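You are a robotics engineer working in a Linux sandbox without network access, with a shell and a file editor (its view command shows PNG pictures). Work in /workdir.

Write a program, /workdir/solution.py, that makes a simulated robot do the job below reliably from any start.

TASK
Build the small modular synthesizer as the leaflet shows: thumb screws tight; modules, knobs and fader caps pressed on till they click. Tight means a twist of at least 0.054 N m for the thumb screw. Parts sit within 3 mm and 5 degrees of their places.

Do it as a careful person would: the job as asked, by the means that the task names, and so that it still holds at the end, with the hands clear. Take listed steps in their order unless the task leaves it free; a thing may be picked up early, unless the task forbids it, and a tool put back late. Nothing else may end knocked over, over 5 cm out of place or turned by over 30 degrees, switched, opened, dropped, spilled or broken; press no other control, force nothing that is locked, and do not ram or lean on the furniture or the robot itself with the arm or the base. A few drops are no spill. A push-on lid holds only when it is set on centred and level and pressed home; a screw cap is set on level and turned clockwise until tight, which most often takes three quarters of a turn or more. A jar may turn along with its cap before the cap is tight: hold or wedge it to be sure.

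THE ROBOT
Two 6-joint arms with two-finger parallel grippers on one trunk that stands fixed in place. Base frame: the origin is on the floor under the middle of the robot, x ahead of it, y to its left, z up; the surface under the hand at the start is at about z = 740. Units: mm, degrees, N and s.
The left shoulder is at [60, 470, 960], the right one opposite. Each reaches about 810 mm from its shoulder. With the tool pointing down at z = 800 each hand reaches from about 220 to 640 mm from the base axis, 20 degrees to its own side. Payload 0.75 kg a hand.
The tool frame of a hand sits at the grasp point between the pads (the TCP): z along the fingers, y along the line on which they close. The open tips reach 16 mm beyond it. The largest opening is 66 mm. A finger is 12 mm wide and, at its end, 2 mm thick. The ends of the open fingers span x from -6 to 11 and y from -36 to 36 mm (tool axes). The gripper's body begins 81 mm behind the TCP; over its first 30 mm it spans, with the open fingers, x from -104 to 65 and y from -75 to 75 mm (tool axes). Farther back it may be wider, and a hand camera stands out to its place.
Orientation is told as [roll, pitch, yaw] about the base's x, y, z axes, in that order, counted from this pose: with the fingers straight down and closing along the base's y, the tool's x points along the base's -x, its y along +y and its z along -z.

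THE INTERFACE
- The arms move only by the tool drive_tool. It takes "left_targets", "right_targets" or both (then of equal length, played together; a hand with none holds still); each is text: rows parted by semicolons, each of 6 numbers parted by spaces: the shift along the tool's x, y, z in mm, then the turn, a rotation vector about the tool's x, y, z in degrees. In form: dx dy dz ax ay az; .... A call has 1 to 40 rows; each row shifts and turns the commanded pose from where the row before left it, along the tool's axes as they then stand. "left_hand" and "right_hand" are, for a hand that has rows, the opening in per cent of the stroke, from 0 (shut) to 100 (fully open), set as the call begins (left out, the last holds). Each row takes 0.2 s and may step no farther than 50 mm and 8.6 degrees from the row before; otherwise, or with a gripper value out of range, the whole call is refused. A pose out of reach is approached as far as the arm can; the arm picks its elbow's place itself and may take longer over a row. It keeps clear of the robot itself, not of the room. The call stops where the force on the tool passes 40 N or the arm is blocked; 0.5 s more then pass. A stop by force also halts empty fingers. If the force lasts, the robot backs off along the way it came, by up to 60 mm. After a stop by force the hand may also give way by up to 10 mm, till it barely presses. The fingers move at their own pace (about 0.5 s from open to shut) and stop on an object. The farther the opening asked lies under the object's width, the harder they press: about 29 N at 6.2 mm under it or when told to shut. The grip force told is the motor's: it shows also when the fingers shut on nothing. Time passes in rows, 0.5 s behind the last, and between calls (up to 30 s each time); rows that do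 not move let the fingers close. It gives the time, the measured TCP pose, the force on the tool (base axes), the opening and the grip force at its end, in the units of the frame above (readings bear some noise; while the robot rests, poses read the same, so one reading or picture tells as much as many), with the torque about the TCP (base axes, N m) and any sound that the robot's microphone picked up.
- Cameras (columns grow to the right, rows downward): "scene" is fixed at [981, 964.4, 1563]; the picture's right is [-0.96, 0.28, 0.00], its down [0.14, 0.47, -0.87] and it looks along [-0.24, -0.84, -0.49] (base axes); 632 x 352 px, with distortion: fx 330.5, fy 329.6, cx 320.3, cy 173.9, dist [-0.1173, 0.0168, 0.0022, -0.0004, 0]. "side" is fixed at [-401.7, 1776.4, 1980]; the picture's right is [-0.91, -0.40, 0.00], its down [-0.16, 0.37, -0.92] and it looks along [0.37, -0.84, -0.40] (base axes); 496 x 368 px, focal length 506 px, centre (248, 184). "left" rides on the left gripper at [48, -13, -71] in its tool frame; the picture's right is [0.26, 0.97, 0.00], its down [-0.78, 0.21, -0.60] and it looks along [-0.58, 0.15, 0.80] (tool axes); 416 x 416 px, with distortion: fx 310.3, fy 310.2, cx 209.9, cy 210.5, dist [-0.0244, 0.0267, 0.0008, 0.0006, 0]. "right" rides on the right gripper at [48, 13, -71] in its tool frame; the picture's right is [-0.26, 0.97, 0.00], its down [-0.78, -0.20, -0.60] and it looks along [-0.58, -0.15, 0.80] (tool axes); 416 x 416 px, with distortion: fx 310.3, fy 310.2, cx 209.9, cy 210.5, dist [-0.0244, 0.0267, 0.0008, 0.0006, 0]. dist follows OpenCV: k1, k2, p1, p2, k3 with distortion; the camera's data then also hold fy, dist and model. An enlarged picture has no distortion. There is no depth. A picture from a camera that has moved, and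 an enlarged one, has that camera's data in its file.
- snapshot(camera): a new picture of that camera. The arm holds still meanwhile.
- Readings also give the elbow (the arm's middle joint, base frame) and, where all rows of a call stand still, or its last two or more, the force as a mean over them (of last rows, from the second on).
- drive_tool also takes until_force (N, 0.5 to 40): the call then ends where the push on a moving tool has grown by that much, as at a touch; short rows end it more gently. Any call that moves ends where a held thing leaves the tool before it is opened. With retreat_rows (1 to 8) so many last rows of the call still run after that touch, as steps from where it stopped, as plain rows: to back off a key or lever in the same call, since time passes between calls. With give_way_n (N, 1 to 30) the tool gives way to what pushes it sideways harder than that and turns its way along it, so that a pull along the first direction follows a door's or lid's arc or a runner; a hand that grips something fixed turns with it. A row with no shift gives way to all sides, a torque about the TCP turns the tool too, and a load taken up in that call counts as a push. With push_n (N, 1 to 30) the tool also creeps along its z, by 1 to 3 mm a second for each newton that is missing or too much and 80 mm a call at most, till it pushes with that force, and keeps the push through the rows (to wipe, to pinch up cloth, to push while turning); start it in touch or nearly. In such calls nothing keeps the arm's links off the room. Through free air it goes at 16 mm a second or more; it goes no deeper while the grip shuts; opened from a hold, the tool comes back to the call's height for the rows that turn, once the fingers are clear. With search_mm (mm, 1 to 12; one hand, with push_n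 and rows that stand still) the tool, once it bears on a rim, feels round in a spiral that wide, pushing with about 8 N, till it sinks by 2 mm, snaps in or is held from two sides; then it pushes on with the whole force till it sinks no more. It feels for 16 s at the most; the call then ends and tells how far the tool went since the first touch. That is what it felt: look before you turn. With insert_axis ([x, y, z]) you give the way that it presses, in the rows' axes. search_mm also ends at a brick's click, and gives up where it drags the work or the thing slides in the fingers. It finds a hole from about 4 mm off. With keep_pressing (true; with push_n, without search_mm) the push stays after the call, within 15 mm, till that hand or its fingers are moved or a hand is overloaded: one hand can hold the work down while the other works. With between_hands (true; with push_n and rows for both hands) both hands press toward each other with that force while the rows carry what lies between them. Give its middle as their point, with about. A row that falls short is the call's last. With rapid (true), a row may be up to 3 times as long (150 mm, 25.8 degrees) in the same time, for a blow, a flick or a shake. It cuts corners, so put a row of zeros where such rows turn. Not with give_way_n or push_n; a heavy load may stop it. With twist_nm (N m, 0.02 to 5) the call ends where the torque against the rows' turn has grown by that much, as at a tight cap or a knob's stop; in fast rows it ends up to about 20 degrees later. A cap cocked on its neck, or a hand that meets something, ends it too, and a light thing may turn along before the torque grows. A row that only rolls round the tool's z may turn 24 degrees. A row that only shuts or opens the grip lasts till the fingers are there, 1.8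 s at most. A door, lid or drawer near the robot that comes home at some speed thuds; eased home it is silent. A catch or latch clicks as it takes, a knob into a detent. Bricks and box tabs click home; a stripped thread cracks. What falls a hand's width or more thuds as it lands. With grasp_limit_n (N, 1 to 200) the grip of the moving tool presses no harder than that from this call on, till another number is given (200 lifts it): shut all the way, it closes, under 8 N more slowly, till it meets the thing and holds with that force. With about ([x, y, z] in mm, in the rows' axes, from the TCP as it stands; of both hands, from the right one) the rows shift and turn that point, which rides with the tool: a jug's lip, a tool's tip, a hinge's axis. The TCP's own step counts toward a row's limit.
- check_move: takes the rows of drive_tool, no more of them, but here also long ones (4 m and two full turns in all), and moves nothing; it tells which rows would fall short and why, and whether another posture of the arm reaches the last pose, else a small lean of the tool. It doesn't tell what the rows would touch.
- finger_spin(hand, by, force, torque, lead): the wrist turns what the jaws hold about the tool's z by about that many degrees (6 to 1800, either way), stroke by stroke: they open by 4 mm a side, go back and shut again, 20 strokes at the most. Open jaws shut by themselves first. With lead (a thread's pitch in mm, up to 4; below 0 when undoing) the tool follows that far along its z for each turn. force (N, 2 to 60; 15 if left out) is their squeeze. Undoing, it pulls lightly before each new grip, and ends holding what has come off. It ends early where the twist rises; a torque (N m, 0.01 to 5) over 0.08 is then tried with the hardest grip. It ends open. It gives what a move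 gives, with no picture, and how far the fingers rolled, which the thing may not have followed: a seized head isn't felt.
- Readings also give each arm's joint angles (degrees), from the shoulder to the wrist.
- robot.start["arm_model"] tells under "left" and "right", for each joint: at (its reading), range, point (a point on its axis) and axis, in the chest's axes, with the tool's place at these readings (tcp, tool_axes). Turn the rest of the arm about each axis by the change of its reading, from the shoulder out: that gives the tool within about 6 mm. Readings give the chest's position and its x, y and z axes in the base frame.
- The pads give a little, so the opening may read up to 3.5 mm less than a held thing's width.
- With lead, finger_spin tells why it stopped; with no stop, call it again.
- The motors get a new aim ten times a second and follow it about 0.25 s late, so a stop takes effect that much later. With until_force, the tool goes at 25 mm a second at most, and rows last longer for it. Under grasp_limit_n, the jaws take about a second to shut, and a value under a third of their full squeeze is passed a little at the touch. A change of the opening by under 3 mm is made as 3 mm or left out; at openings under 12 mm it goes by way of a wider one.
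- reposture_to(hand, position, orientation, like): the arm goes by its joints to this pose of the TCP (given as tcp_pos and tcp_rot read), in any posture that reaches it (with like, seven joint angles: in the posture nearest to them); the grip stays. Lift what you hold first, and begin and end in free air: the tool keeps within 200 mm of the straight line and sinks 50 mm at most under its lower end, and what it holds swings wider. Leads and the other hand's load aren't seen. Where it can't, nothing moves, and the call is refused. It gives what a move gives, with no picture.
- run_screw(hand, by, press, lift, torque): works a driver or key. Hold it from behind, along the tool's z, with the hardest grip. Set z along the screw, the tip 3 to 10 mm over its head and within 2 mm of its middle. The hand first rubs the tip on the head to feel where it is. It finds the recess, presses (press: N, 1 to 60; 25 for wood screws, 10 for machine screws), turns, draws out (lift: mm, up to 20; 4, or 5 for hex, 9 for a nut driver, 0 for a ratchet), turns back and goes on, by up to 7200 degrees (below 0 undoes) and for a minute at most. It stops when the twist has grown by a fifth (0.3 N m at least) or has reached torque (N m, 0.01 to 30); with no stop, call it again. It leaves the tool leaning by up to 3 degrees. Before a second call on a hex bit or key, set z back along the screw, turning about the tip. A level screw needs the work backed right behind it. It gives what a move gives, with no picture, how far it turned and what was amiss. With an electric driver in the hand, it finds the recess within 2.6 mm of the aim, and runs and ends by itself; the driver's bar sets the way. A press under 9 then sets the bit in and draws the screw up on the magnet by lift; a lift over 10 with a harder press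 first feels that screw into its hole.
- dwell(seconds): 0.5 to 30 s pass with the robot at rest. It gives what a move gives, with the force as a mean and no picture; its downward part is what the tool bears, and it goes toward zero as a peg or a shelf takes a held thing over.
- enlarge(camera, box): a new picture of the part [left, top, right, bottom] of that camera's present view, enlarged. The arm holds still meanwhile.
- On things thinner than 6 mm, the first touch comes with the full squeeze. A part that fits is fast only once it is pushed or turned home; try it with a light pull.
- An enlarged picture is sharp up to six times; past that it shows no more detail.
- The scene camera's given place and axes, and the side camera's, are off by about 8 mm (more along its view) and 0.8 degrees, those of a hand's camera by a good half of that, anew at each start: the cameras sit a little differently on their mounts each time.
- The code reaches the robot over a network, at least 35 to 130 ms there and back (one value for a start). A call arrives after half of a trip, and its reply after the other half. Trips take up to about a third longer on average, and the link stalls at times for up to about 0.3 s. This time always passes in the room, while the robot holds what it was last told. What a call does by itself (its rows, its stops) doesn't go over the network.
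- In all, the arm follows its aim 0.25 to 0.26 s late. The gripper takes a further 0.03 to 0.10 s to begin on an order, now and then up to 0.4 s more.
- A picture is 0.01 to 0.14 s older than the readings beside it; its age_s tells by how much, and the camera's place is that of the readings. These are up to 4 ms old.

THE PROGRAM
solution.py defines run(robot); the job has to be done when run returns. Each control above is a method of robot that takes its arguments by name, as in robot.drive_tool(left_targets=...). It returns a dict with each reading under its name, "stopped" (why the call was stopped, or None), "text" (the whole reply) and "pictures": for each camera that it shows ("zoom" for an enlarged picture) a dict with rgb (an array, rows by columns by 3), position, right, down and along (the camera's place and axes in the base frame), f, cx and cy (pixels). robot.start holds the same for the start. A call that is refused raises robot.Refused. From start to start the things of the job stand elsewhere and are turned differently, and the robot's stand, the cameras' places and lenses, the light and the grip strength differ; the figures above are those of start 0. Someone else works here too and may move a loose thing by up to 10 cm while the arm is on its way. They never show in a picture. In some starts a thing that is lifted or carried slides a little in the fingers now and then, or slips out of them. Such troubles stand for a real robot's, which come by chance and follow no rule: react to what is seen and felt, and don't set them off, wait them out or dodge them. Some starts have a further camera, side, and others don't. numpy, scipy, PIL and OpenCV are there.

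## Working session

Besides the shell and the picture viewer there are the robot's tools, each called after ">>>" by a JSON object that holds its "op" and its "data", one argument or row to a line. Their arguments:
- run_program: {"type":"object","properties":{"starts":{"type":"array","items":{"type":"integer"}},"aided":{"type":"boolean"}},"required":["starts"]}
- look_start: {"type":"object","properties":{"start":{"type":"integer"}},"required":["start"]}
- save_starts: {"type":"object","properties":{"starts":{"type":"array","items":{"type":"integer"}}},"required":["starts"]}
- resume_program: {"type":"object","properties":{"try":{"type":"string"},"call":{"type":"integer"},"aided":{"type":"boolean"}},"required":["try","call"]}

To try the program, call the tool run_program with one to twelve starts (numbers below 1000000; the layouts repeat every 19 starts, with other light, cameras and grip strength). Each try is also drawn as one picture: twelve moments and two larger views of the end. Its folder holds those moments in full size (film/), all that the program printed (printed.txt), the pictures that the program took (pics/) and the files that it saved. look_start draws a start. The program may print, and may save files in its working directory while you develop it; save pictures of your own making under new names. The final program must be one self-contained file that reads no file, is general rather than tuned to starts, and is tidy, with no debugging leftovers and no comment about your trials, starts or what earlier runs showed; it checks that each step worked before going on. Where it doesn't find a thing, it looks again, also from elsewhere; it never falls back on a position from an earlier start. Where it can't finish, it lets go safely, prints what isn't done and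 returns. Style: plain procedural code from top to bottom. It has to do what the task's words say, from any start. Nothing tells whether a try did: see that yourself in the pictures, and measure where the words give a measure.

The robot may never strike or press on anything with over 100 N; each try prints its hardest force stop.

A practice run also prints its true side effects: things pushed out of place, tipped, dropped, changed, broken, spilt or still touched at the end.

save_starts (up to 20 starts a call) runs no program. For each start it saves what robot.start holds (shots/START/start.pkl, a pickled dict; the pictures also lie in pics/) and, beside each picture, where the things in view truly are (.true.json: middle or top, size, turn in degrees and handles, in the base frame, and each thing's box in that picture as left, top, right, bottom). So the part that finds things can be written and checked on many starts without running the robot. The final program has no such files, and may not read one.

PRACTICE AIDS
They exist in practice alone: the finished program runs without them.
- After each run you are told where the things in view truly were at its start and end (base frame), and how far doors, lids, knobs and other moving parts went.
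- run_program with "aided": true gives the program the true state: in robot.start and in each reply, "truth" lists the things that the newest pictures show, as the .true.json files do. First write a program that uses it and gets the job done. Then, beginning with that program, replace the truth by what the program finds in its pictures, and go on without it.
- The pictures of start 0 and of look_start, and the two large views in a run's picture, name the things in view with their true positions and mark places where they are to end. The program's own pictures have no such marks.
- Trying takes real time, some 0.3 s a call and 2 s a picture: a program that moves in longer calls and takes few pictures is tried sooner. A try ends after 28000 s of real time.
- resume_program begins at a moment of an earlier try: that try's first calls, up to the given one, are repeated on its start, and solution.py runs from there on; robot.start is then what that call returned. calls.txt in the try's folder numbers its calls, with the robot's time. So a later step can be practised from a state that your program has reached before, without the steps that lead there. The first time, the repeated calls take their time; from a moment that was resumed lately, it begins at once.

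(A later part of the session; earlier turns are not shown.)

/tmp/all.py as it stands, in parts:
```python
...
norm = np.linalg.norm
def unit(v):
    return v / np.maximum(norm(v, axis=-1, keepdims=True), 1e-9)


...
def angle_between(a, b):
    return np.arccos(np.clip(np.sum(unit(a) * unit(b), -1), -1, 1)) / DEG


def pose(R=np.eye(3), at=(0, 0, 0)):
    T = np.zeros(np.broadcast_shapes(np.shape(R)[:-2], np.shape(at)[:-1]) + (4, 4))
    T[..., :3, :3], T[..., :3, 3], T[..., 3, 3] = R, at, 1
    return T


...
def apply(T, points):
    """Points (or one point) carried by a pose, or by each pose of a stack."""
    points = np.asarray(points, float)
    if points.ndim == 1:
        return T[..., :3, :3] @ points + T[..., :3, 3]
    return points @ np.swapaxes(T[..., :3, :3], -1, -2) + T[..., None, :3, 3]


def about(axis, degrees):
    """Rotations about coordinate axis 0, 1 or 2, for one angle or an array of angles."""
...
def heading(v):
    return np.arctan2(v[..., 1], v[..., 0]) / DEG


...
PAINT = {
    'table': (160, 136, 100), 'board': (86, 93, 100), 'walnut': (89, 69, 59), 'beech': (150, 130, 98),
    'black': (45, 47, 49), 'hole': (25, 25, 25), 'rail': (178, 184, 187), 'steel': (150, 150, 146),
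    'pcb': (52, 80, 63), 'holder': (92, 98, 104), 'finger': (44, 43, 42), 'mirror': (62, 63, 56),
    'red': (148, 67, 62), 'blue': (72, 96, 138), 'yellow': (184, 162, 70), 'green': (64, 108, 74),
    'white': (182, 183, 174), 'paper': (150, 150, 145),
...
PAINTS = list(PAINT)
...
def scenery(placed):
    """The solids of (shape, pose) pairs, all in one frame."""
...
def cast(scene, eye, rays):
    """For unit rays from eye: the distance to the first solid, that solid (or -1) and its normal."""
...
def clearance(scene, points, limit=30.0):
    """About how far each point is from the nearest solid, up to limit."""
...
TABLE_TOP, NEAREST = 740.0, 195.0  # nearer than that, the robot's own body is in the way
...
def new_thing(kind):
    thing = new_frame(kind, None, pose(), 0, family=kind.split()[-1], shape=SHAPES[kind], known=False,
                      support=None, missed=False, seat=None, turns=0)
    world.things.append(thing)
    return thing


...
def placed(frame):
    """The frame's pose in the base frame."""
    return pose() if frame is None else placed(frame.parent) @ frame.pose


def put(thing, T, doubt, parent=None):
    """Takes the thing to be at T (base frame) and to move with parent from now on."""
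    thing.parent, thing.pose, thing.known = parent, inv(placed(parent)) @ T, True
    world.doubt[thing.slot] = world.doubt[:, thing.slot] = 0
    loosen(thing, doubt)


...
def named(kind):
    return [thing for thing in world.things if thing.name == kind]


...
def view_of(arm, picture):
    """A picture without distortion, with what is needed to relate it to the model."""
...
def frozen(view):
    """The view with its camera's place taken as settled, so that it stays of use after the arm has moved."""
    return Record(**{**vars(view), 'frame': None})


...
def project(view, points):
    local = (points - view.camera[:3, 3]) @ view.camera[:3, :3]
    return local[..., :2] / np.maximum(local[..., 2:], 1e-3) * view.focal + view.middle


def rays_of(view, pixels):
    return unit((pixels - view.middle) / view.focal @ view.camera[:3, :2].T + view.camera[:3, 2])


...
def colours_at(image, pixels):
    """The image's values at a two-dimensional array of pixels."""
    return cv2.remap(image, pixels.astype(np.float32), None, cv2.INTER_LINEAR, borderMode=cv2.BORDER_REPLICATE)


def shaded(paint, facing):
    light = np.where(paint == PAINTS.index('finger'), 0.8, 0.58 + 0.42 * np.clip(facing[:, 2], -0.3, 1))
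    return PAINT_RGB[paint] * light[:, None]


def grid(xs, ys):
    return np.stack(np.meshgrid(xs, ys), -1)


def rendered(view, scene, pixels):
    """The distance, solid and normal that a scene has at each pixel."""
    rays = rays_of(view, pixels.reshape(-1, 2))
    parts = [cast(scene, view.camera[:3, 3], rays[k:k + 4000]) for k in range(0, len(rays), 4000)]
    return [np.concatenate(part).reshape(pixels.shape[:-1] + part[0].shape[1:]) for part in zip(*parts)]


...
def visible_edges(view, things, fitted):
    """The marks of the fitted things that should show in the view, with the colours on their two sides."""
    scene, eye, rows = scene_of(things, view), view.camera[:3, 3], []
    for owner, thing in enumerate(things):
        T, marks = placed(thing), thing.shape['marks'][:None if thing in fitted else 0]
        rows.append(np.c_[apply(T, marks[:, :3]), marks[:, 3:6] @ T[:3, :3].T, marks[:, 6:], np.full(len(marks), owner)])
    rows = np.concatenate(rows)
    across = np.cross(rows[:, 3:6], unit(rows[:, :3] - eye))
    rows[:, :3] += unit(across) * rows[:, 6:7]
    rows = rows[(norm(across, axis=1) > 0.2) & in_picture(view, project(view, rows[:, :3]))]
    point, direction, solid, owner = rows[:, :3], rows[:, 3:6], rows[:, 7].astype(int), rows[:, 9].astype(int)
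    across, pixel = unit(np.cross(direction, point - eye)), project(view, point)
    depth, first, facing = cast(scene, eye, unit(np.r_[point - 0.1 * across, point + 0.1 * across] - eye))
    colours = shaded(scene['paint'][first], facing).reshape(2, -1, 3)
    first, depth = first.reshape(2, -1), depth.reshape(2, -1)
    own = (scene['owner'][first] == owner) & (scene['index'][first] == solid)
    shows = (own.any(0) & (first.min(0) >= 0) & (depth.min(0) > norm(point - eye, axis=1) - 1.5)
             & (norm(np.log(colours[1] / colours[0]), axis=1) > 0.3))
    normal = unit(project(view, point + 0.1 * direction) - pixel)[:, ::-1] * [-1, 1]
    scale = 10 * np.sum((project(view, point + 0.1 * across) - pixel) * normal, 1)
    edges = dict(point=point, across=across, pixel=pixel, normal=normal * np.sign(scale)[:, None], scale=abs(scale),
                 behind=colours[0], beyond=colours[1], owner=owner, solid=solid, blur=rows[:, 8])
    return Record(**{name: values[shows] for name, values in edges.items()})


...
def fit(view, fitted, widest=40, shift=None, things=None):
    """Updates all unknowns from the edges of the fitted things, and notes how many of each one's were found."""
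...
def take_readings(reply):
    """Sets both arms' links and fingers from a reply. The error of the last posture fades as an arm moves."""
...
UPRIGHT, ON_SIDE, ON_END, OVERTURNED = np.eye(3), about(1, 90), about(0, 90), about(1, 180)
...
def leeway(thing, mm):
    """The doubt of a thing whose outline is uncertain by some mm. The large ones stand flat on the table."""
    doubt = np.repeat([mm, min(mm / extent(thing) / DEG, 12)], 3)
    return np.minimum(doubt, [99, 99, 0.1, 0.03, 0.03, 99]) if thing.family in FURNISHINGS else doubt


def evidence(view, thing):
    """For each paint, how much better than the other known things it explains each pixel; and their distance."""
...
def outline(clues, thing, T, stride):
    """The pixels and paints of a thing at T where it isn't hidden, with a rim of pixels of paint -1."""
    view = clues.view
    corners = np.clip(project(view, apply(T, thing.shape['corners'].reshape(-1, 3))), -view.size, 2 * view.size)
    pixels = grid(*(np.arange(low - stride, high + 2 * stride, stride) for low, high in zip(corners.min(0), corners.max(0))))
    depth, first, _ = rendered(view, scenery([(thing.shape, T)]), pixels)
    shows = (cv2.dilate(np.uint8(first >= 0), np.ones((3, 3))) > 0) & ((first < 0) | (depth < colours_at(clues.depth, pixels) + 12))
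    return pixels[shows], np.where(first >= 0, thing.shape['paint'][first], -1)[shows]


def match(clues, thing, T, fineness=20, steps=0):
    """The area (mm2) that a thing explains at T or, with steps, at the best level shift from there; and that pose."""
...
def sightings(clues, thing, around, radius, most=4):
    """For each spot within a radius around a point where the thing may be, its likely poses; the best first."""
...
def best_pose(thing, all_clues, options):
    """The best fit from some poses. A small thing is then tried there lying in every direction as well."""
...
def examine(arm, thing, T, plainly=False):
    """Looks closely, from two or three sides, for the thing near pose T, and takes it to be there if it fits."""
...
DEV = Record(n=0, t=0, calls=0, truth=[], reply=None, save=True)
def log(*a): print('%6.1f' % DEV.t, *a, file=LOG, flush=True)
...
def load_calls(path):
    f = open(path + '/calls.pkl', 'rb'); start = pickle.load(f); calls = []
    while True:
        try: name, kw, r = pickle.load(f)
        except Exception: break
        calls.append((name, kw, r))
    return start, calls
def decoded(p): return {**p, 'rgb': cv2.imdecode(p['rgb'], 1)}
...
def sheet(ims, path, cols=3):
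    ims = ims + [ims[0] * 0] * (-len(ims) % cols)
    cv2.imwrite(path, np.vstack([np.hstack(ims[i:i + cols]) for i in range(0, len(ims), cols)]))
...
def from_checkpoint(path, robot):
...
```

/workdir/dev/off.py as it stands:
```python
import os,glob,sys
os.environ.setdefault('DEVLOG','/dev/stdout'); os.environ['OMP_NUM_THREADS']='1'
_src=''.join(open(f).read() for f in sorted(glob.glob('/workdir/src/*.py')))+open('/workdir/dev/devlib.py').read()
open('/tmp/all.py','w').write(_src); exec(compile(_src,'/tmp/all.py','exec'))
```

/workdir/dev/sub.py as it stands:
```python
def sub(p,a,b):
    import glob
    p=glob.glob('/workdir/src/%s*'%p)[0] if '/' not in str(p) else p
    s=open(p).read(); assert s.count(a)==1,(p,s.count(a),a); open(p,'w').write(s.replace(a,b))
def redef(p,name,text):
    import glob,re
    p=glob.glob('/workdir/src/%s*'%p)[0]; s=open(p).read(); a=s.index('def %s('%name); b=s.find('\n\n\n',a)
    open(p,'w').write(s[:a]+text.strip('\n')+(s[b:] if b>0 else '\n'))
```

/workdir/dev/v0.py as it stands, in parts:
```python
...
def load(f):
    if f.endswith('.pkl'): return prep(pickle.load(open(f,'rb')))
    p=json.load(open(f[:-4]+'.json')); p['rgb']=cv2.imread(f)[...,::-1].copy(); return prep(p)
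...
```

```bash
cd /workdir
cat dev/sfit.py dev/ff.py; grep -n -A22 'def recorded_views' dev/devlib.py; grep -n -A16 'def log_fits' dev/devlib.py;  grep -n -A12 'def from_checkpoint' dev/devlib.py; grep -n -B1 -A8 '^PAINT' src/10*
```

```text
"""sfit.py family run...: refit each known small thing from its recorded zoom views"""
exec(open('/workdir/dev/off.py').read()); DEV.save=False
def zoom_pairs(run,family):
    vs=[v for k,t,v in recorded_views(run,'survey') if v.focal[0]>500]
    for thing in [t for t in world.things if t.family==family and t.known]:
        p=placed(thing)[:3,3]
        mine=[v for v in vs if norm(project(v,p)-v.size/2)<.2*v.size[0]]
        if len(mine)>=2: yield thing,mine[:2]
"""ff.py run pattern: list fit pictures whose log line matches"""
import sys,re
n=0
for l in open(sys.argv[1]+'/log.txt'):
    w=l.split()
    if len(w)>2 and w[1]=='view': n=int(w[2])
    elif len(w)>1 and w[1]=='fits':
        n+=1
        if re.search(sys.argv[2],l): print('%s/f%03d.jpg'%(sys.argv[1],n)); print(n,l[:170].rstrip(),file=sys.stderr)
98:def recorded_views(run, tag, first=0, last=9999):
99-    """All pictures of a run as frozen views, with the calibration of a checkpoint: (call, time, view)"""
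100-    start, calls = load_calls('/workdir/runs/' + run); from_checkpoint('/workdir/runs/%s/cp_%s.pkl' % (run, tag), None); out = []; t = 0
101-    for k, (name, kw, r) in enumerate(calls[:last]):
102-        if 'left_tcp_pos' in r and name != 'snapshot' and name != 'enlarge': take_readings(r); t = r['time']
103-        elif k >= first: out.append((k, t, frozen(view_of(getattr(world, kw['camera']), decoded(list(r['pictures'].values())[0])))))
104-    return out
73:def log_fits(thing, all_clues, fits):
74-    log('fits', thing.name, ' | '.join('s%.2f a%.2f %s tilt %.0f hz %.0f hx %.0f' % (f.support, f.area, f.pose[:3, 3].round(0), angle_between(f.pose[:3, 2], Z), heading(f.pose[:3, 2]), heading(f.pose[:3, 0])) for f in fits[:1] + [g for g in fits if norm(step_between(g.pose, fits[0].pose)[:5]) > 25 or thing.family == 'module' and norm(step_between(g.pose, fits[0].pose)) > 25][:1]))
75-    if DEV.save:
76-        saved = belief(); ims = []; put(thing, fits[0].pose, 0)
77-        for c in all_clues: fit(c.view, [thing]); ims.append(draw(c.view, thing.name))
78-        restore(saved); thing.known = False; DEV.n += 1; cv2.imwrite('f%03d.jpg' % DEV.n, np.hstack(ims[-2:]))
79-def log_plan(thing, ends, cost, checks):
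80-    log('plan', where(thing), 'cost %.1f checks %d' % (cost, checks), ' > '.join('%s %s lean %.0f/%.0f op %.0f' % (e.arm.name[0], e.target[:3, 3].round(), angle_between(e.tool[:3, 2], -Z), np.arcsin(e.tool[2, 1]) / DEG, e.opening - e.width) for e in ends))
81-def checkpoint(tag):
82-    robot, world.robot = world.robot, None
83-    pickle.dump((world, DEV.n), open('cp_%s.pkl' % tag, 'wb')); world.robot = robot; log('CHECKPOINT', tag, 'call', DEV.calls)
84-def from_checkpoint(path, robot):
85-    w, DEV.n = pickle.load(open(path, 'rb')) if isinstance(path, str) else pickle.loads(path); vars(world).update(vars(w)); world.robot = robot
86-    vars(world).setdefault('work_poses', {}); vars(world).setdefault('edge', 250)
87-    for t in world.things:
88-        if t.name.startswith('finger'): t.name, t.family = t.family + ' finger', 'finger'
89-        t.shape = SHAPES[t.name]; vars(t).setdefault('missed', False); vars(t).setdefault('turns', 0); vars(t).setdefault('seat', None)
84:def from_checkpoint(path, robot):
85-    w, DEV.n = pickle.load(open(path, 'rb')) if isinstance(path, str) else pickle.loads(path); vars(world).update(vars(w)); world.robot = robot
86-    vars(world).setdefault('work_poses', {}); vars(world).setdefault('edge', 250)
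87-    for t in world.things:
88-        if t.name.startswith('finger'): t.name, t.family = t.family + ' finger', 'finger'
89-        t.shape = SHAPES[t.name]; vars(t).setdefault('missed', False); vars(t).setdefault('turns', 0); vars(t).setdefault('seat', None)
90-        if vars(t).pop('fitted', False): t.seat, t.known = inv(placed(world.case)) @ placed(t), False
91-        if t.seat is not None: world.case.shape = joined(world.case.shape, t.shape, t.seat[:3, 3])
92-    for a in world.arms:
93-        if not hasattr(a, 'lens'): a.lens = load_calls(os.path.dirname(path))[0]['pictures'][a.name]
94-def resume(run, tag, robot):
95-    from_checkpoint('/workdir/runs/%s/cp_%s.pkl' % (run, tag), Recorder(robot)); take_readings(robot.start)
96-def log_watch(arm, thing, view):
71-
72:PAINT = {
73-    'table': (160, 136, 100), 'board': (86, 93, 100), 'walnut': (89, 69, 59), 'beech': (150, 130, 98),
74-    'black': (45, 47, 49), 'hole': (25, 25, 25), 'rail': (178, 184, 187), 'steel': (150, 150, 146),
75-    'pcb': (52, 80, 63), 'holder': (92, 98, 104), 'finger': (44, 43, 42), 'mirror': (62, 63, 56),
76-    'red': (148, 67, 62), 'blue': (72, 96, 138), 'yellow': (184, 162, 70), 'green': (64, 108, 74),
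77-    'white': (182, 183, 174), 'paper': (150, 150, 145),
78-}
79-SHADES = {  # how much darker or lighter than that a paint may look, as a logarithm
80-    'black': (-1.2, 0.3), 'hole': (-1.2, 0.5), 'finger': (-0.8, 1.0), 'mirror': (-0.8, 0.6), 'steel': (-1, 0.4),
--
82-}
83:PAINTS = list(PAINT)
84:PAINT_RGB = np.array(list(PAINT.values()), float)
85-BLOCK_FACES = [(0, 1, 3, 2), (4, 6, 7, 5), (0, 4, 5, 1), (2, 3, 7, 6), (0, 2, 6, 4), (1, 5, 7, 3)]
86-BLOCK_EDGES = [(a, a | bit) for a in range(8) for bit in (1, 2, 4) if not a & bit]
87-
88-
89-def box(paint, xs, ys, zs, blur=0.15):
90-    """A block. blur tells, in mm, how well a picture's edges follow its own; None: not at all."""
91-    corners = np.array(list(itertools.product(sorted(xs), sorted(ys), sorted(zs))), float)
92-    return {'paint': paint, 'corners': corners, 'radius': 0, 'blur': blur}
```

```bash
cd /workdir && cat > dev/sset.py <<'E'
"""sset.py RUN...: collect examine() cases of screws from aided runs into /tmp/sset/*.pkl"""
import sys,re
exec(open('/workdir/dev/off.py').read()); os.makedirs('/tmp/sset',exist_ok=True)
for run in sys.argv[1:]:
    start,calls=load_calls('/workdir/runs/'+run); cp='survey'; F=[]; looks=0
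    for l in open('/workdir/runs/%s/log.txt'%run,errors='ignore'):
        w=l.split()
        if len(w)<3: continue
        if w[1]=='CHECKPOINT': cp=w[2]
        if w[1]=='view': looks+=1
        m=re.match(r'\s*([\d.]+) fits screw s([\d.]+) a([-\d.]+) \[(.*?)\] tilt (\S+) hz (\S+)',l)
        if m:
            n=2
            if looks==1 and F: n=F.pop()[2]+1
            F.append((float(m[1]),cp,n,float(m[2]),float(m[3]),pose(about(2,float(m[6]))@about(1,float(m[5])),np.array(m[4].split(),float))))
        if w[1]=='fits': looks=0
    seen=[]
    for t,cp,n,s,a,T in F:
        if sum(norm(T[:3,3]-p)<8 for p in seen)>=(3 if s>.4 else 1) or s<.3 and a<.02: continue
        seen.append(T[:3,3]); from_checkpoint('/workdir/runs/%s/cp_%s.pkl'%(run,cp),None); now=0; pics=[]
        for name,kw,r in calls:
            if name in('snapshot','enlarge'): pics.append((last,kw,r))
            else:
                last=r
                if r['time']>t+.06: break
        views=[]; tr=[]
        for last,kw,r in pics[-n:]:
            take_readings(last); v=frozen(view_of(getattr(world,kw['camera']),decoded(list(r['pictures'].values())[0]))); v.rgb=v.rgb.astype(np.float16); views.append(v); tr+=r.get('truth') or []
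        near=[x for x in tr if x['name']=='thumb screw' and norm(x['centre']-T[:3,3])<14 and x['centre'][2]<780]
        for x in named('screw'):
            if norm(placed(x)[:3,3]-T[:3,3])<14: x.known=False
        kind='false' if not near else 'table' if near[0]['centre'][2]<753 else 'board' if near[0]['tilt']>30 else 'rack'
        pickle.dump((world,views,T,s,a,near[:1]),open('/tmp/sset/%s_%s_%04d.pkl'%(kind,run[-2:],t),'wb'))
E
python3 dev/sset.py $(ls runs | grep -E '^(031)') & python3 dev/sset.py $(ls runs | grep -E '^(028)'); wait; ls /tmp/sset | cut -d_ -f1 | sort | uniq -c; du -sh /tmp/sset
```

```text
     80 board
    467 false
     51 rack
     11 table
2.6G	/tmp/sset
```

```bash
cd /workdir; cat > /tmp/t.py <<'E'
exec(open('/workdir/dev/off.py').read())
rows=[]
for f in sorted(glob.glob('/tmp/sset/*.pkl')):
    w,views,T,s,a,tr=pickle.load(open(f,'rb')); rows.append((os.path.basename(f)[:-4],s,a,T,tr))
    if 'false' in f and s<.38: os.remove(f)
pickle.dump(rows,open('/tmp/sset.pkl','wb'))
for k in('table','board','rack','false'):
    R=[r for r in rows if r[0].startswith(k)]; print(k,'s',np.percentile([r[1] for r in R],[0,5,25,50,75,95,100]).round(2),'a',np.percentile([r[2] for r in R],[0,5,25,50,75,95,100]).round(2))
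for n,s,a,T,tr in rows:
    if n.startswith('table') or n.startswith('false') and s>.45 and a>.08 or tr and (s<.5 or a<.1): print(n,s,a,T[:3,3],round(angle_between(T[:3,2],Z)),[(x['centre'],x['tilt']) for x in tr])
print([(round(angle_between(T[:3,2],Z)),tr[0]['tilt']) for n,s,a,T,tr in rows if tr and abs(angle_between(T[:3,2],Z)-tr[0]['tilt'])>4])
print(sorted({tr[0]['tilt'] for n,s,a,T,tr in rows if tr}))
E
python3 /tmp/t.py; ls /tmp/sset | wc -l
```

```text
table s [0.42 0.44 0.48 0.49 0.53 0.7  0.83] a [0.03 0.04 0.06 0.08 0.09 0.2  0.27]
board s [0.66 0.74 0.8  0.83 0.88 0.91 0.95] a [0.18 0.3  0.37 0.4  0.46 0.5  0.56]
rack s [0.77 0.8  0.84 0.85 0.87 0.88 0.91] a [0.22 0.22 0.25 0.27 0.3  0.38 0.5 ]
false s [0.   0.11 0.33 0.44 0.57 0.82 0.97] a [-0.38 -0.17 -0.04  0.05  0.32  0.48  0.57]
false_39_1358 0.65 0.28 [327.  74. 793.] 89 []
false_43_1129 0.52 0.18 [224.  80. 789.] 174 []
false_43_2043 0.53 0.13 [323. 182. 798.] 90 []
false_43_2246 0.46 0.1 [366.   3. 794.] 94 []
false_43_2313 0.59 0.12 [316. 192. 799.] 103 []
false_46_2576 0.47 0.14 [404. -82. 788.] 75 []
false_47_0234 0.83 0.36 [434. -91. 756.] 89 []
false_47_0258 0.91 0.36 [ 446. -227.  756.] 89 []
false_47_0265 0.86 0.29 [ 410. -200.  769.] 1 []
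false_47_0272 0.88 0.32 [ 410. -236.  769.] 1 []
false_51_1947 0.6 0.11 [ 399. -164.  793.] 104 []
false_51_1958 0.54 0.09 [ 400. -164.  793.] 92 []
false_51_2211 0.65 0.12 [ 401. -182.  789.] 90 []
false_51_2251 0.51 0.09 [ 398. -163.  793.] 93 []
false_52_0213 0.83 0.5 [ 390. -276.  755.] 90 []
false_52_0225 0.74 0.28 [ 393. -236.  755.] 88 []
false_53_1483 0.8 0.27 [ 304. -108.  795.] 3 []
false_74_0227 0.82 0.45 [ 322. -222.  756.] 88 []
false_74_0235 0.83 0.43 [ 369. -387.  755.] 90 []
false_74_0249 0.82 0.41 [ 378. -245.  756.] 88 []
false_74_0264 0.82 0.34 [ 375. -311.  756.] 88 []
false_74_0294 0.78 0.33 [ 325. -362.  756.] 88 []
false_74_1706 0.78 0.34 [ 320. -358.  755.] 91 []
false_74_2216 0.46 0.16 [ 327. -171.  792.] 85 []
false_74_2257 0.57 0.28 [ 325. -170.  794.] 7 []
false_74_3193 0.57 0.16 [ 251. -189.  746.] 172 []
false_78_0225 0.86 0.36 [ 478. -274.  755.] 90 []
false_78_0231 0.84 0.51 [ 465. -354.  756.] 89 []
false_78_0251 0.83 0.28 [ 443. -312.  769.] 1 []
false_78_0259 0.86 0.31 [ 445. -240.  769.] 1 []
false_78_0759 0.5 0.19 [513. -86. 746.] 89 []
false_78_1583 0.8 0.49 [ 464. -355.  755.] 88 []
false_78_1627 0.8 0.48 [ 462. -356.  755.] 88 []
false_78_1709 0.81 0.48 [ 458. -362.  755.] 89 []
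false_78_1747 0.82 0.47 [ 458. -362.  755.] 89 []
false_78_1786 0.81 0.47 [ 452. -365.  755.] 89 []
false_81_1060 0.89 0.14 [304. 123. 797.] 31 []
false_85_0242 0.78 0.32 [434. -91. 756.] 92 []
false_85_0254 0.88 0.31 [ 449. -128.  756.] 88 []
false_85_0260 0.89 0.25 [ 410. -200.  769.] 3 []
false_85_0274 0.82 0.45 [ 446. -227.  756.] 89 []
false_85_0282 0.83 0.22 [ 410. -236.  769.] 2 []
false_85_1393 0.74 0.27 [ 449. -130.  756.] 91 []
false_85_1422 0.8 0.25 [ 446. -229.  756.] 89 []
false_85_1452 0.86 0.3 [ 449. -130.  756.] 90 []
false_85_2632 0.49 0.11 [389.  48. 792.] 91 []
false_85_3778 0.47 0.13 [371.  55. 795.] 92 []
false_85_3856 0.68 0.14 [421.  59. 793.] 89 []
false_85_4593 0.48 0.12 [373.  52. 792.] 87 []
false_88_0249 0.54 0.4 [ 238. -133.  746.] 161 []
false_88_0269 0.49 0.36 [ 237. -132.  745.] 176 []
false_93_0226 0.83 0.46 [ 336. -220.  756.] 87 []
false_93_0247 0.87 0.44 [ 383. -384.  755.] 90 []
false_93_1527 0.84 0.44 [ 378. -389.  756.] 88 []
false_93_1567 0.81 0.45 [ 379. -397.  756.] 87 []
false_93_1607 0.8 0.43 [ 380. -398.  756.] 87 []
false_93_1660 0.73 0.43 [ 379. -403.  754.] 88 []
false_93_1763 0.59 0.11 [506. -89. 747.] 87 []
table_83_1870 0.42 0.05 [ 536. -420.  746.] 93 [([538.0, -411.0, 746.0], 90)]
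table_83_1885 0.48 0.04 [ 536. -421.  744.] 92 [([538.0, -411.0, 746.0], 90)]
table_83_2189 0.49 0.03 [ 536. -420.  744.] 91 [([538.0, -411.0, 746.0], 90)]
table_84_0819 0.83 0.27 [ 571. -404.  745.] 177 [([575.0, -399.0, 752.0], 180)]
table_84_1395 0.58 0.14 [ 430. -421.  746.] 92 [([428.0, -415.0, 746.0], 90)]
table_92_1124 0.52 0.09 [ 282. -137.  748.] 85 [([281.0, -131.0, 746.0], 90)]
table_92_1177 0.46 0.09 [ 281. -136.  747.] 85 [([280.0, -130.0, 746.0], 90)]
table_92_1228 0.51 0.08 [ 280. -135.  747.] 85 [([280.0, -129.0, 746.0], 90)]
table_92_1937 0.49 0.08 [ 286. -152.  748.] 86 [([285.0, -148.0, 746.0], 90)]
table_92_1953 0.48 0.08 [ 286. -151.  747.] 87 [([285.0, -148.0, 746.0], 90)]
table_92_2207 0.54 0.07 [ 286. -152.  748.] 87 [([285.0, -148.0, 746.0], 90)]
[(6, 0), (7, 0), (8, 0), (8, 0), (7, 0), (89, 0), (85, 90), (85, 90), (85, 90)]
[0, 90, 180]
453
```

```bash
cd /workdir && cat > /tmp/t.py <<'E'
exec(open('/workdir/dev/off.py').read())
rows=pickle.load(open('/tmp/sset.pkl','rb')); cache={}
for n,s,a,T,tr in rows:
    f='/tmp/sset/%s.pkl'%n
    if not n.startswith('false') or not os.path.exists(f): continue
    _,r,t=n.split('_')
    if r not in cache:
        run=glob.glob('/workdir/runs/031_start'+r)+glob.glob('/workdir/runs/028_start'+r); start,calls=load_calls(run[0]); now=0; L=[(0,x) for x in start['truth']]
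        for name,kw,rep in calls:
            now=rep.get('time',now); L+=[(now,x) for x in rep.get('truth') or []]
        cache={r:[(u,x) for u,x in L if x['name']=='thumb screw']}
    near=sorted([(abs(u-int(t)),x['centre'],x['tilt']) for u,x in cache[r] if norm(x['centre']-T[:3,3])<14 and abs(u-int(t))<400])
    if near:
        _,c,tilt=near[0]; kind='table' if c[2]<753 else 'seat' if c[2]>780 and tilt<15 else 'panel' if c[2]>780 else 'board' if tilt>30 else 'rack'
        os.rename(f,f.replace('false',kind))
    elif a<-.02: os.remove(f)
ims=[]
for f in sorted(glob.glob('/tmp/sset/*.pkl'))[::-1]:
    w,views,T,s,a,tr=pickle.load(open(f,'rb')); n=os.path.basename(f)[:-4]
    if n[:5] in('panel',) or n[:5]=='table' and len(ims)<14 and int(n[-1])%2 or n[:5]=='false' and s>.45 and a>.08:
        im=np.hstack([cv2.resize(cv2.getRectSubPix(np.float32(v.rgb),(int(v.size[0]*.5),)*2,tuple(project(v,T[:3,3]))),(120,120)) for v in views[:2]])[...,::-1].clip(0,255).astype(np.uint8).copy()
        cv2.putText(im,'%s %.2f %.2f'%(n,s,a),(2,10),0,.38,(0,255,255)); ims.append(im)
sheet(ims,'/tmp/a.png',6)
E
python3 /tmp/t.py; ls /tmp/sset | cut -d_ -f1 | sort | uniq -c
```

```text
     85 board
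    203 false
      2 panel
     53 rack
      6 seat
     12 table
```

View /tmp/a.png

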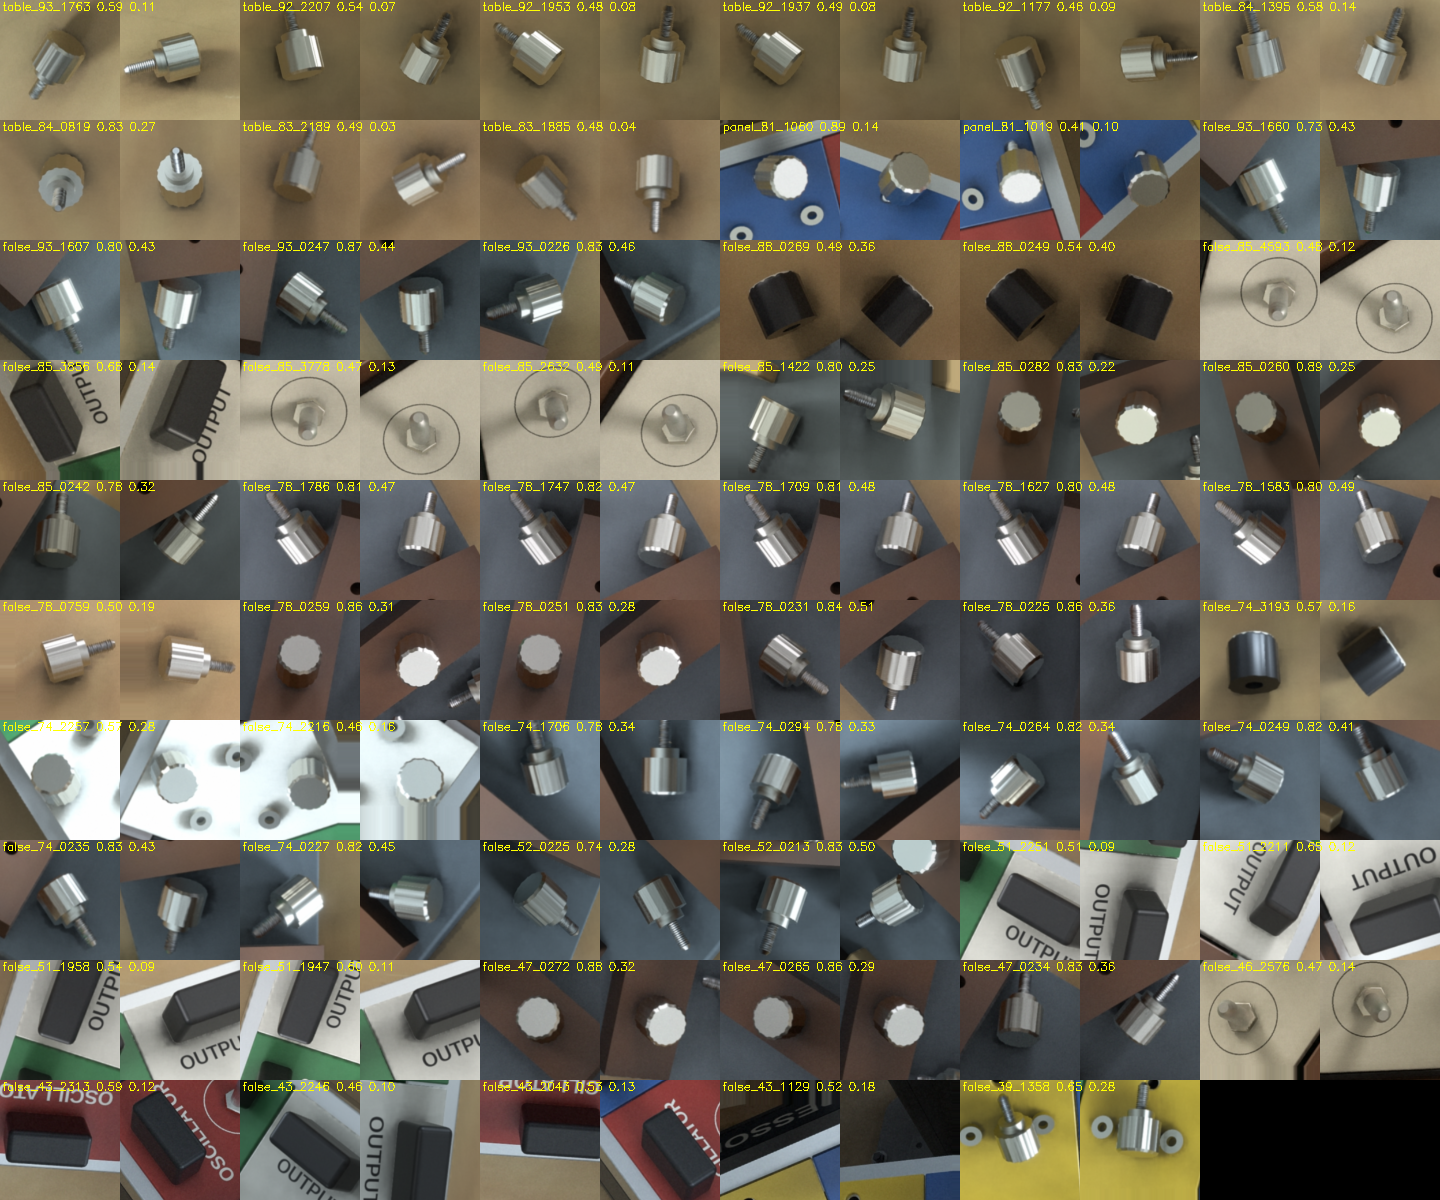

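```bash
cd /workdir && for n in 93_1660 93_1607 93_0247 93_0226 85_1422 85_0282 85_0260 85_0242 78_1786 78_1747 78_1709 78_1627 78_1583 78_0259 78_0251 78_0231 78_0225 74_1706 74_0294 74_0264 74_0249 74_0235 74_0227 52_0225 52_0213 47_0272 47_0265 47_0234; do mv /tmp/sset/false_$n.pkl /tmp/sset/board_$n.pkl; done; mv /tmp/sset/{false,table}_78_0759.pkl; mv /tmp/sset/{false,panel}_39_1358.pkl;  mv /tmp/sset/{false,seat}_74_2257.pkl; mv /tmp/sset/{false,seat}_74_2216.pkl; sed -n 89,202p src/10*
```

```text
def box(paint, xs, ys, zs, blur=0.15):
    """A block. blur tells, in mm, how well a picture's edges follow its own; None: not at all."""
    corners = np.array(list(itertools.product(sorted(xs), sorted(ys), sorted(zs))), float)
    return {'paint': paint, 'corners': corners, 'radius': 0, 'blur': blur}


def rod(paint, x, y, radius, zs, blur=0.15):
    return {**box(paint, span(x, 2 * radius), span(y, 2 * radius), zs, blur), 'radius': radius}


def wedge(paint, low, high, blur=0.15):
    """A block that tapers between two sections, each (xs, ys, z)."""
    corners = [(sorted(xs)[i], sorted(ys)[j], z) for i in (0, 1) for j in (0, 1) for xs, ys, z in (low, high)]
    return {'paint': paint, 'corners': np.array(corners, float), 'radius': 0, 'blur': blur}


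def span(middle, size):
    return middle - size / 2, middle + size / 2


def edge_marks(solid):
    """Rows of point, direction and radius along a solid's edges; a radius marks a rod's outline."""
    corners, radius, marks = solid['corners'], solid['radius'], []

    def along(a, b, offset=0):
        count = int(np.clip(1.6 * norm(b - a) ** 0.55, 0, 40)) if norm(b - a) > 2.5 else 0
        marks.extend([*(a + (b - a) * (i + 1) / (count + 1)), *unit(b - a), offset] for i in range(count))

    if radius:
        low, high = corners[::2].mean(0), corners[1::2].mean(0)
        for end in (low, high) if high[2] - low[2] > 0.5 else (high,):
            for R in about(2, np.linspace(0, 360, 2 * int(4 + radius), endpoint=False)):
                marks.append([*(end + radius * R[:, 0]), *R[:, 1], 0])
        along(low, high, radius)
        along(low, high, -radius)
    else:
        flat = corners[1, 2] - corners[0, 2] < 0.5
        for a, b in BLOCK_EDGES:
            if a % 2 or not flat:
                along(corners[a], corners[b])
    return marks


def shape(solids):
    """Solids gathered in arrays: their faces as planes and their edges as marks."""
    corners = np.array([s['corners'] for s in solids])
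    quads = corners[:, BLOCK_FACES]
    normals = unit(np.cross(quads[:, :, 2] - quads[:, :, 0], quads[:, :, 3] - quads[:, :, 1]))
    centre = corners.mean(1)
    marks = [m + [i, s['blur']] for i, s in enumerate(solids) if s['blur'] for m in edge_marks(s)]
    return {'solids': solids, 'corners': corners, 'normals': normals, 'offsets': np.sum(normals * quads.mean(2), -1),
            'centre': centre, 'extent': norm(corners - centre[:, None], axis=-1).max(1),
            'radius': np.array([s['radius'] for s in solids], float),
            'paint': np.array([PAINTS.index(s['paint']) for s in solids]),
            'marks': np.array(marks, float).reshape(-1, 9)}


def joined(form, other, at):
    return shape(form['solids'] + [{**solid, 'corners': solid['corners'] + at} for solid in other['solids']])


def scenery(placed):
    """The solids of (shape, pose) pairs, all in one frame."""
    pieces = []
    for owner, (form, T) in enumerate(placed):
        normals, count = form['normals'] @ T[:3, :3].T, len(form['paint'])
        pieces.append({'normals': normals, 'offsets': form['offsets'] + normals @ T[:3, 3],
                       'centre': apply(T, form['centre']), 'axis': np.tile(T[:3, 2], (count, 1)),
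                       'owner': np.full(count, owner), 'index': np.arange(count),
                       'extent': form['extent'], 'radius': form['radius'], 'paint': form['paint']})
    return {key: np.concatenate([piece[key] for piece in pieces]) for key in pieces[0]}


def cast(scene, eye, rays):
    """For unit rays from eye: the distance to the first solid, that solid (or -1) and its normal."""
    towards = scene['centre'] - eye
    ahead = rays @ towards.T
    ray, solid = np.nonzero(np.sum(towards ** 2, 1) - np.maximum(ahead, 0) ** 2 < scene['extent'] ** 2)
    normals = scene['normals'][solid]
    slope = np.einsum('nij,nj->ni', normals, rays[ray]) + 1e-12
    reach = (scene['offsets'] - scene['normals'] @ eye)[solid] / slope
    entries = np.where(slope < 0, reach, -1e9)
    face, rows = entries.argmax(1), np.arange(len(ray))
    enter, leave, normal = entries[rows, face], np.where(slope > 0, reach, 1e9).min(1), normals[rows, face]
    k = np.flatnonzero((scene['radius'][solid] > 0) & (enter < leave))
    axis, start, way = scene['axis'][solid[k]], -towards[solid[k]], rays[ray[k]]
    start, way = (v - axis * np.sum(v * axis, 1, keepdims=True) for v in (start, way))
    a, b = np.sum(way ** 2, 1) + 1e-12, np.sum(way * start, 1)
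    inside = b * b - a * (np.sum(start ** 2, 1) - scene['radius'][solid[k]] ** 2)
    root = np.sqrt(np.maximum(inside, 0))
    near = (-b - root) / a
    normal[k] = np.where((near > enter[k])[:, None], unit(start + way * near[:, None]), normal[k])
    enter[k] = np.maximum(enter[k], near)
    leave[k] = np.where(inside > 0, np.minimum(leave[k], (root - b) / a), -1e9)
    hits = np.flatnonzero((enter < leave) & (enter > 0))
    hits = hits[np.argsort(-enter[hits])]
    depth, first, facing = np.full(len(rays), 1e5), np.full(len(rays), -1), np.tile(Z, (len(rays), 1))
    depth[ray[hits]], first[ray[hits]], facing[ray[hits]] = enter[hits], solid[hits], normal[hits]
    return depth, first, facing


def clearance(scene, points, limit=30.0):
    """About how far each point is from the nearest solid, up to limit."""
    flat = points.reshape(-1, 3)
    point, solid = np.nonzero(cdist(flat, scene['centre']) < scene['extent'] + limit)
    beyond = np.einsum('nij,nj->ni', scene['normals'][solid], flat[point]) - scene['offsets'][solid]
    k = np.flatnonzero(scene['radius'][solid] > 0)
    radial = norm(np.cross(flat[point[k]] - scene['centre'][solid[k]], scene['axis'][solid[k]]), axis=1)
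    beyond[k, 0], beyond[k, 1:4] = radial - scene['radius'][solid[k]], -1e3
    gaps = np.full(len(flat), float(limit))
    np.minimum.at(gaps, point, norm(np.maximum(beyond, 0), axis=1) + np.minimum(beyond.max(1), 0))
    return gaps.reshape(points.shape[:-1])
```

```bash
cd /workdir && cat > /tmp/e.py <<'E'
exec(open('dev/sub.py').read())
sub('40','''def grid(xs, ys):''','''def mirrors_table(scene, first, facing, rays):
    """Which rays meet the head of a screw on the bare table and are thrown down onto the wood."""
    low_head = (scene['paint'] == PAINTS.index('steel')) & (scene['radius'] > 3) & (scene['centre'][:, 2] < TABLE_TOP + 12)
    return (first >= 0) & low_head[first] & (rays[..., 2] < 2 * np.sum(rays * facing, -1) * facing[..., 2])


def grid(xs, ys):''')
sub('40','''    depth, first, facing = cast(scene, eye, unit(np.r_[point - 0.1 * across, point + 0.1 * across] - eye))
    colours = shaded(scene['paint'][first], facing).reshape(2, -1, 3)
    first, depth = first.reshape(2, -1), depth.reshape(2, -1)
''','''    rays = unit(np.r_[point - 0.1 * across, point + 0.1 * across] - eye)
    depth, first, facing = cast(scene, eye, rays)
    colours = shaded(scene['paint'][first], facing)
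    colours[mirrors_table(scene, first, facing, rays)] = np.multiply(PAINT['table'], DULL)
    first, depth, colours = first.reshape(2, -1), depth.reshape(2, -1), colours.reshape(2, -1, 3)
''')
sub('60','''    depth, first, _ = rendered(view, scenery([(thing.shape, T)]), pixels)
    shows = (cv2.dilate(np.uint8(first >= 0), np.ones((3, 3))) > 0) & ((first < 0) | (depth < colours_at(clues.depth, pixels) + 12))
''','''    scene = scenery([(thing.shape, T)])
    depth, first, facing = rendered(view, scene, pixels)
    shows = (cv2.dilate(np.uint8(first >= 0), np.ones((3, 3))) > 0) & ((first < 0) | (depth < colours_at(clues.depth, pixels) + 12))
    shows &= ~mirrors_table(scene, first, facing, rays_of(view, pixels))
''')
E
python3 /tmp/e.py; cat > dev/seval.py <<'E'
"""seval.py GLOB [code]: refit the examine cases of /tmp/sset"""
import sys
os_env=__import__('os').environ; os_env['DEVLOG']='/dev/null'
exec(open('/workdir/dev/off.py').read()); DEV.save=False; exec(' '.join(sys.argv[2:]))
for f in sorted(glob.glob('/tmp/sset/%s.pkl'%sys.argv[1])):
    w,views,T,s,a,tr=pickle.load(open(f,'rb')); vars(world).update(vars(w)); thing=new_thing('screw')
    if 'false' in f and T[2,3]>globals().get('ZMAX',999): continue
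    for v in views: v.rgb=np.float32(v.rgb)
    cl=[evidence(v,thing) for v in views]; p=T[:3,3]+[3,-3,0]
    op=[pose(about(2,heading(T[:3,2])+40)@ON_SIDE,p)]+sum([sum(sightings(c,thing,p,17,1),[]) for c in cl],[])
    b=best_pose(thing,cl,op); c=apply(b.pose,-6.5*Z)
    print(os.path.basename(f)[:-4],'%.2f %.2f > %.2f %.2f'%(s,a,b.support,b.area),b.pose[:3,3].round(1),'tilt %.0f'%angle_between(b.pose[:3,2],Z),'free'*b.free,'sunk'*int(clearance(cl[0].scene,b.pose[:3,3])<3.5),[(c-x['centre']).round(1) for x in tr],flush=True)
E
(python3 dev/seval.py 'table*' DULL=0.8 > /tmp/o1 & python3 dev/seval.py 'table*' DULL=0.9 > /tmp/o2; wait); cat /tmp/o1 /tmp/o2 | sed 's/array//;s/  */ /g'
```

```text
table_78_0759 0.50 0.19 > 0.53 0.26 [513.8 -85.4 745.5] tilt 92 []
table_83_1870 0.42 0.05 > 0.46 0.16 [ 535.5 -419.9 746.8] tilt 93 [([-2.5, -2.4, 1.1])]
table_83_1885 0.48 0.04 > 0.50 0.15 [ 535.6 -421. 745.1] tilt 90 [([-2.2, -3.5, -0.9])]
table_83_2189 0.49 0.03 > 0.54 0.18 [ 535.3 -420. 745.1] tilt 92 [([-2.9, -2.6, -0.8])]
table_84_0819 0.83 0.27 > 0.84 0.40 [ 570.2 -404. 745. ] tilt 178 [([-4.8, -4.7, -0.5])]
table_84_1395 0.58 0.14 > 0.67 0.24 [ 429.7 -420.2 745.9] tilt 93 [([-4.6, -3.6, 0.3])]
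table_92_1124 0.52 0.09 > 0.49 0.20 [ 279.3 -136.9 745.2] tilt 174 free [([-1.2, -5.5, 5.7])]
table_92_1177 0.46 0.09 > 0.49 0.18 [ 280.7 -135.4 745.4] tilt 91 [([-4.8, -2.1, -0.5])]
table_92_1228 0.51 0.08 > 0.50 0.16 [ 280.6 -134.8 745.3] tilt 91 free [([-4.9, -2.4, -0.6])]
table_92_1937 0.49 0.08 > 0.43 0.19 [ 284.7 -151.6 745.1] tilt 177 [([-0.4, -3.9, 5.6])]
table_92_1953 0.48 0.08 > 0.39 0.18 [ 283.7 -150.7 744.9] tilt 176 free [([-1. , -3. , 5.4])]
table_92_2207 0.54 0.07 > 0.41 0.19 [ 284.7 -151.6 745.1] tilt 176 [([-0.6, -3.9, 5.6])]
table_93_1763 0.59 0.11 > 0.64 0.23 [507.5 -89.4 745.4] tilt 91 []
table_78_0759 0.50 0.19 > 0.53 0.26 [513.7 -85.5 745.6] tilt 92 []
table_83_1870 0.42 0.05 > 0.42 0.16 [ 535.6 -420. 746.9] tilt 92 [([-2.5, -2.5, 1.2])]
table_83_1885 0.48 0.04 > 0.48 0.15 [ 535.5 -420.9 744.5] tilt 94 free [([-2.4, -3.4, -1.1])]
table_83_2189 0.49 0.03 > 0.48 0.17 [ 534.7 -420.1 745.2] tilt 91 [([-3.2, -2.6, -0.7])]
table_84_0819 0.83 0.27 > 0.80 0.45 [ 570.6 -403.6 745.1] tilt 178 [([-4.7, -4.6, -0.4])]
table_84_1395 0.58 0.14 > 0.69 0.25 [ 429.6 -420.2 746.2] tilt 93 free [([-4.6, -3.6, 0.6])]
table_92_1124 0.52 0.09 > 0.49 0.22 [ 279.5 -136.6 745.5] tilt 177 [([-1.2, -5.3, 6. ])]
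table_92_1177 0.46 0.09 > 0.50 0.20 [ 280.8 -134.8 746. ] tilt 91 [([-5. , -1.8, 0.2])]
table_92_1228 0.51 0.08 > 0.44 0.21 [ 278. -134.8 745.1] tilt 177 [([-1.8, -5.5, 5.6])]
table_92_1937 0.49 0.08 > 0.51 0.18 [ 286. -151.5 747.8] tilt 87 [([-5.5, -3.4, 1.5])]
table_92_1953 0.48 0.08 > 0.54 0.18 [ 285.8 -150.7 747.1] tilt 89 [([-5.7, -2.8, 1. ])]
table_92_2207 0.54 0.07 > 0.40 0.20 [ 283.2 -151.4 745.3] tilt 175 free [([-1.4, -3.8, 5.8])]
table_93_1763 0.59 0.11 > 0.52 0.20 [507.2 -89.5 744.8] tilt 92 []
```

```bash
cd /workdir && cat > dev/sview.py <<'E'
import sys
__import__('os').environ['DEVLOG']='/dev/null'
exec(open('/workdir/dev/off.py').read()); DEV.save=False; DULL=.8; ims=[]
for n in sys.argv[1:]:
    w,views,T,s,a,tr=pickle.load(open(glob.glob('/tmp/sset/*%s.pkl'%n)[0],'rb')); vars(world).update(vars(w)); thing=new_thing('screw')
    for v in views[:3]:
        v.rgb=np.float32(v.rgb); thing.known=False; c=evidence(v,thing); put(thing,T,leeway(thing,.3)); fit(v,[thing]); u=project(v,apply(T,-5*Z)); S=int(v.size[0]*.45); z=340/S
        im=cv2.resize(cv2.getRectSubPix(v.rgb,(S,S),tuple(u)),(340,340),interpolation=cv2.INTER_CUBIC)[...,::-1].clip(0,255).astype(np.uint8).copy()
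        for p,f in zip(v.edges.pixel,v.found): cv2.circle(im,tuple(((p-u)*z+170).astype(int)),2,(0,255,0) if f else (255,0,255),-1)
        cv2.putText(im,'%s %.2f %.2f'%(n,thing.support,match(c,thing,T,30)[0]/225),(2,12),0,.5,(0,255,255))
        g=cv2.resize(cv2.getRectSubPix(np.float32(c.maps[c.key]),(S,S),tuple(u)),(170,170)); g=np.dstack([np.uint8(127+127*g)]*3)
        ims.append(np.hstack([im,np.vstack([g,g*0])]))
sheet(ims,'/tmp/a.png',3)
E
python3 dev/sview.py 92_1953 83_1870 92_1124
```

```text
(no output)
```

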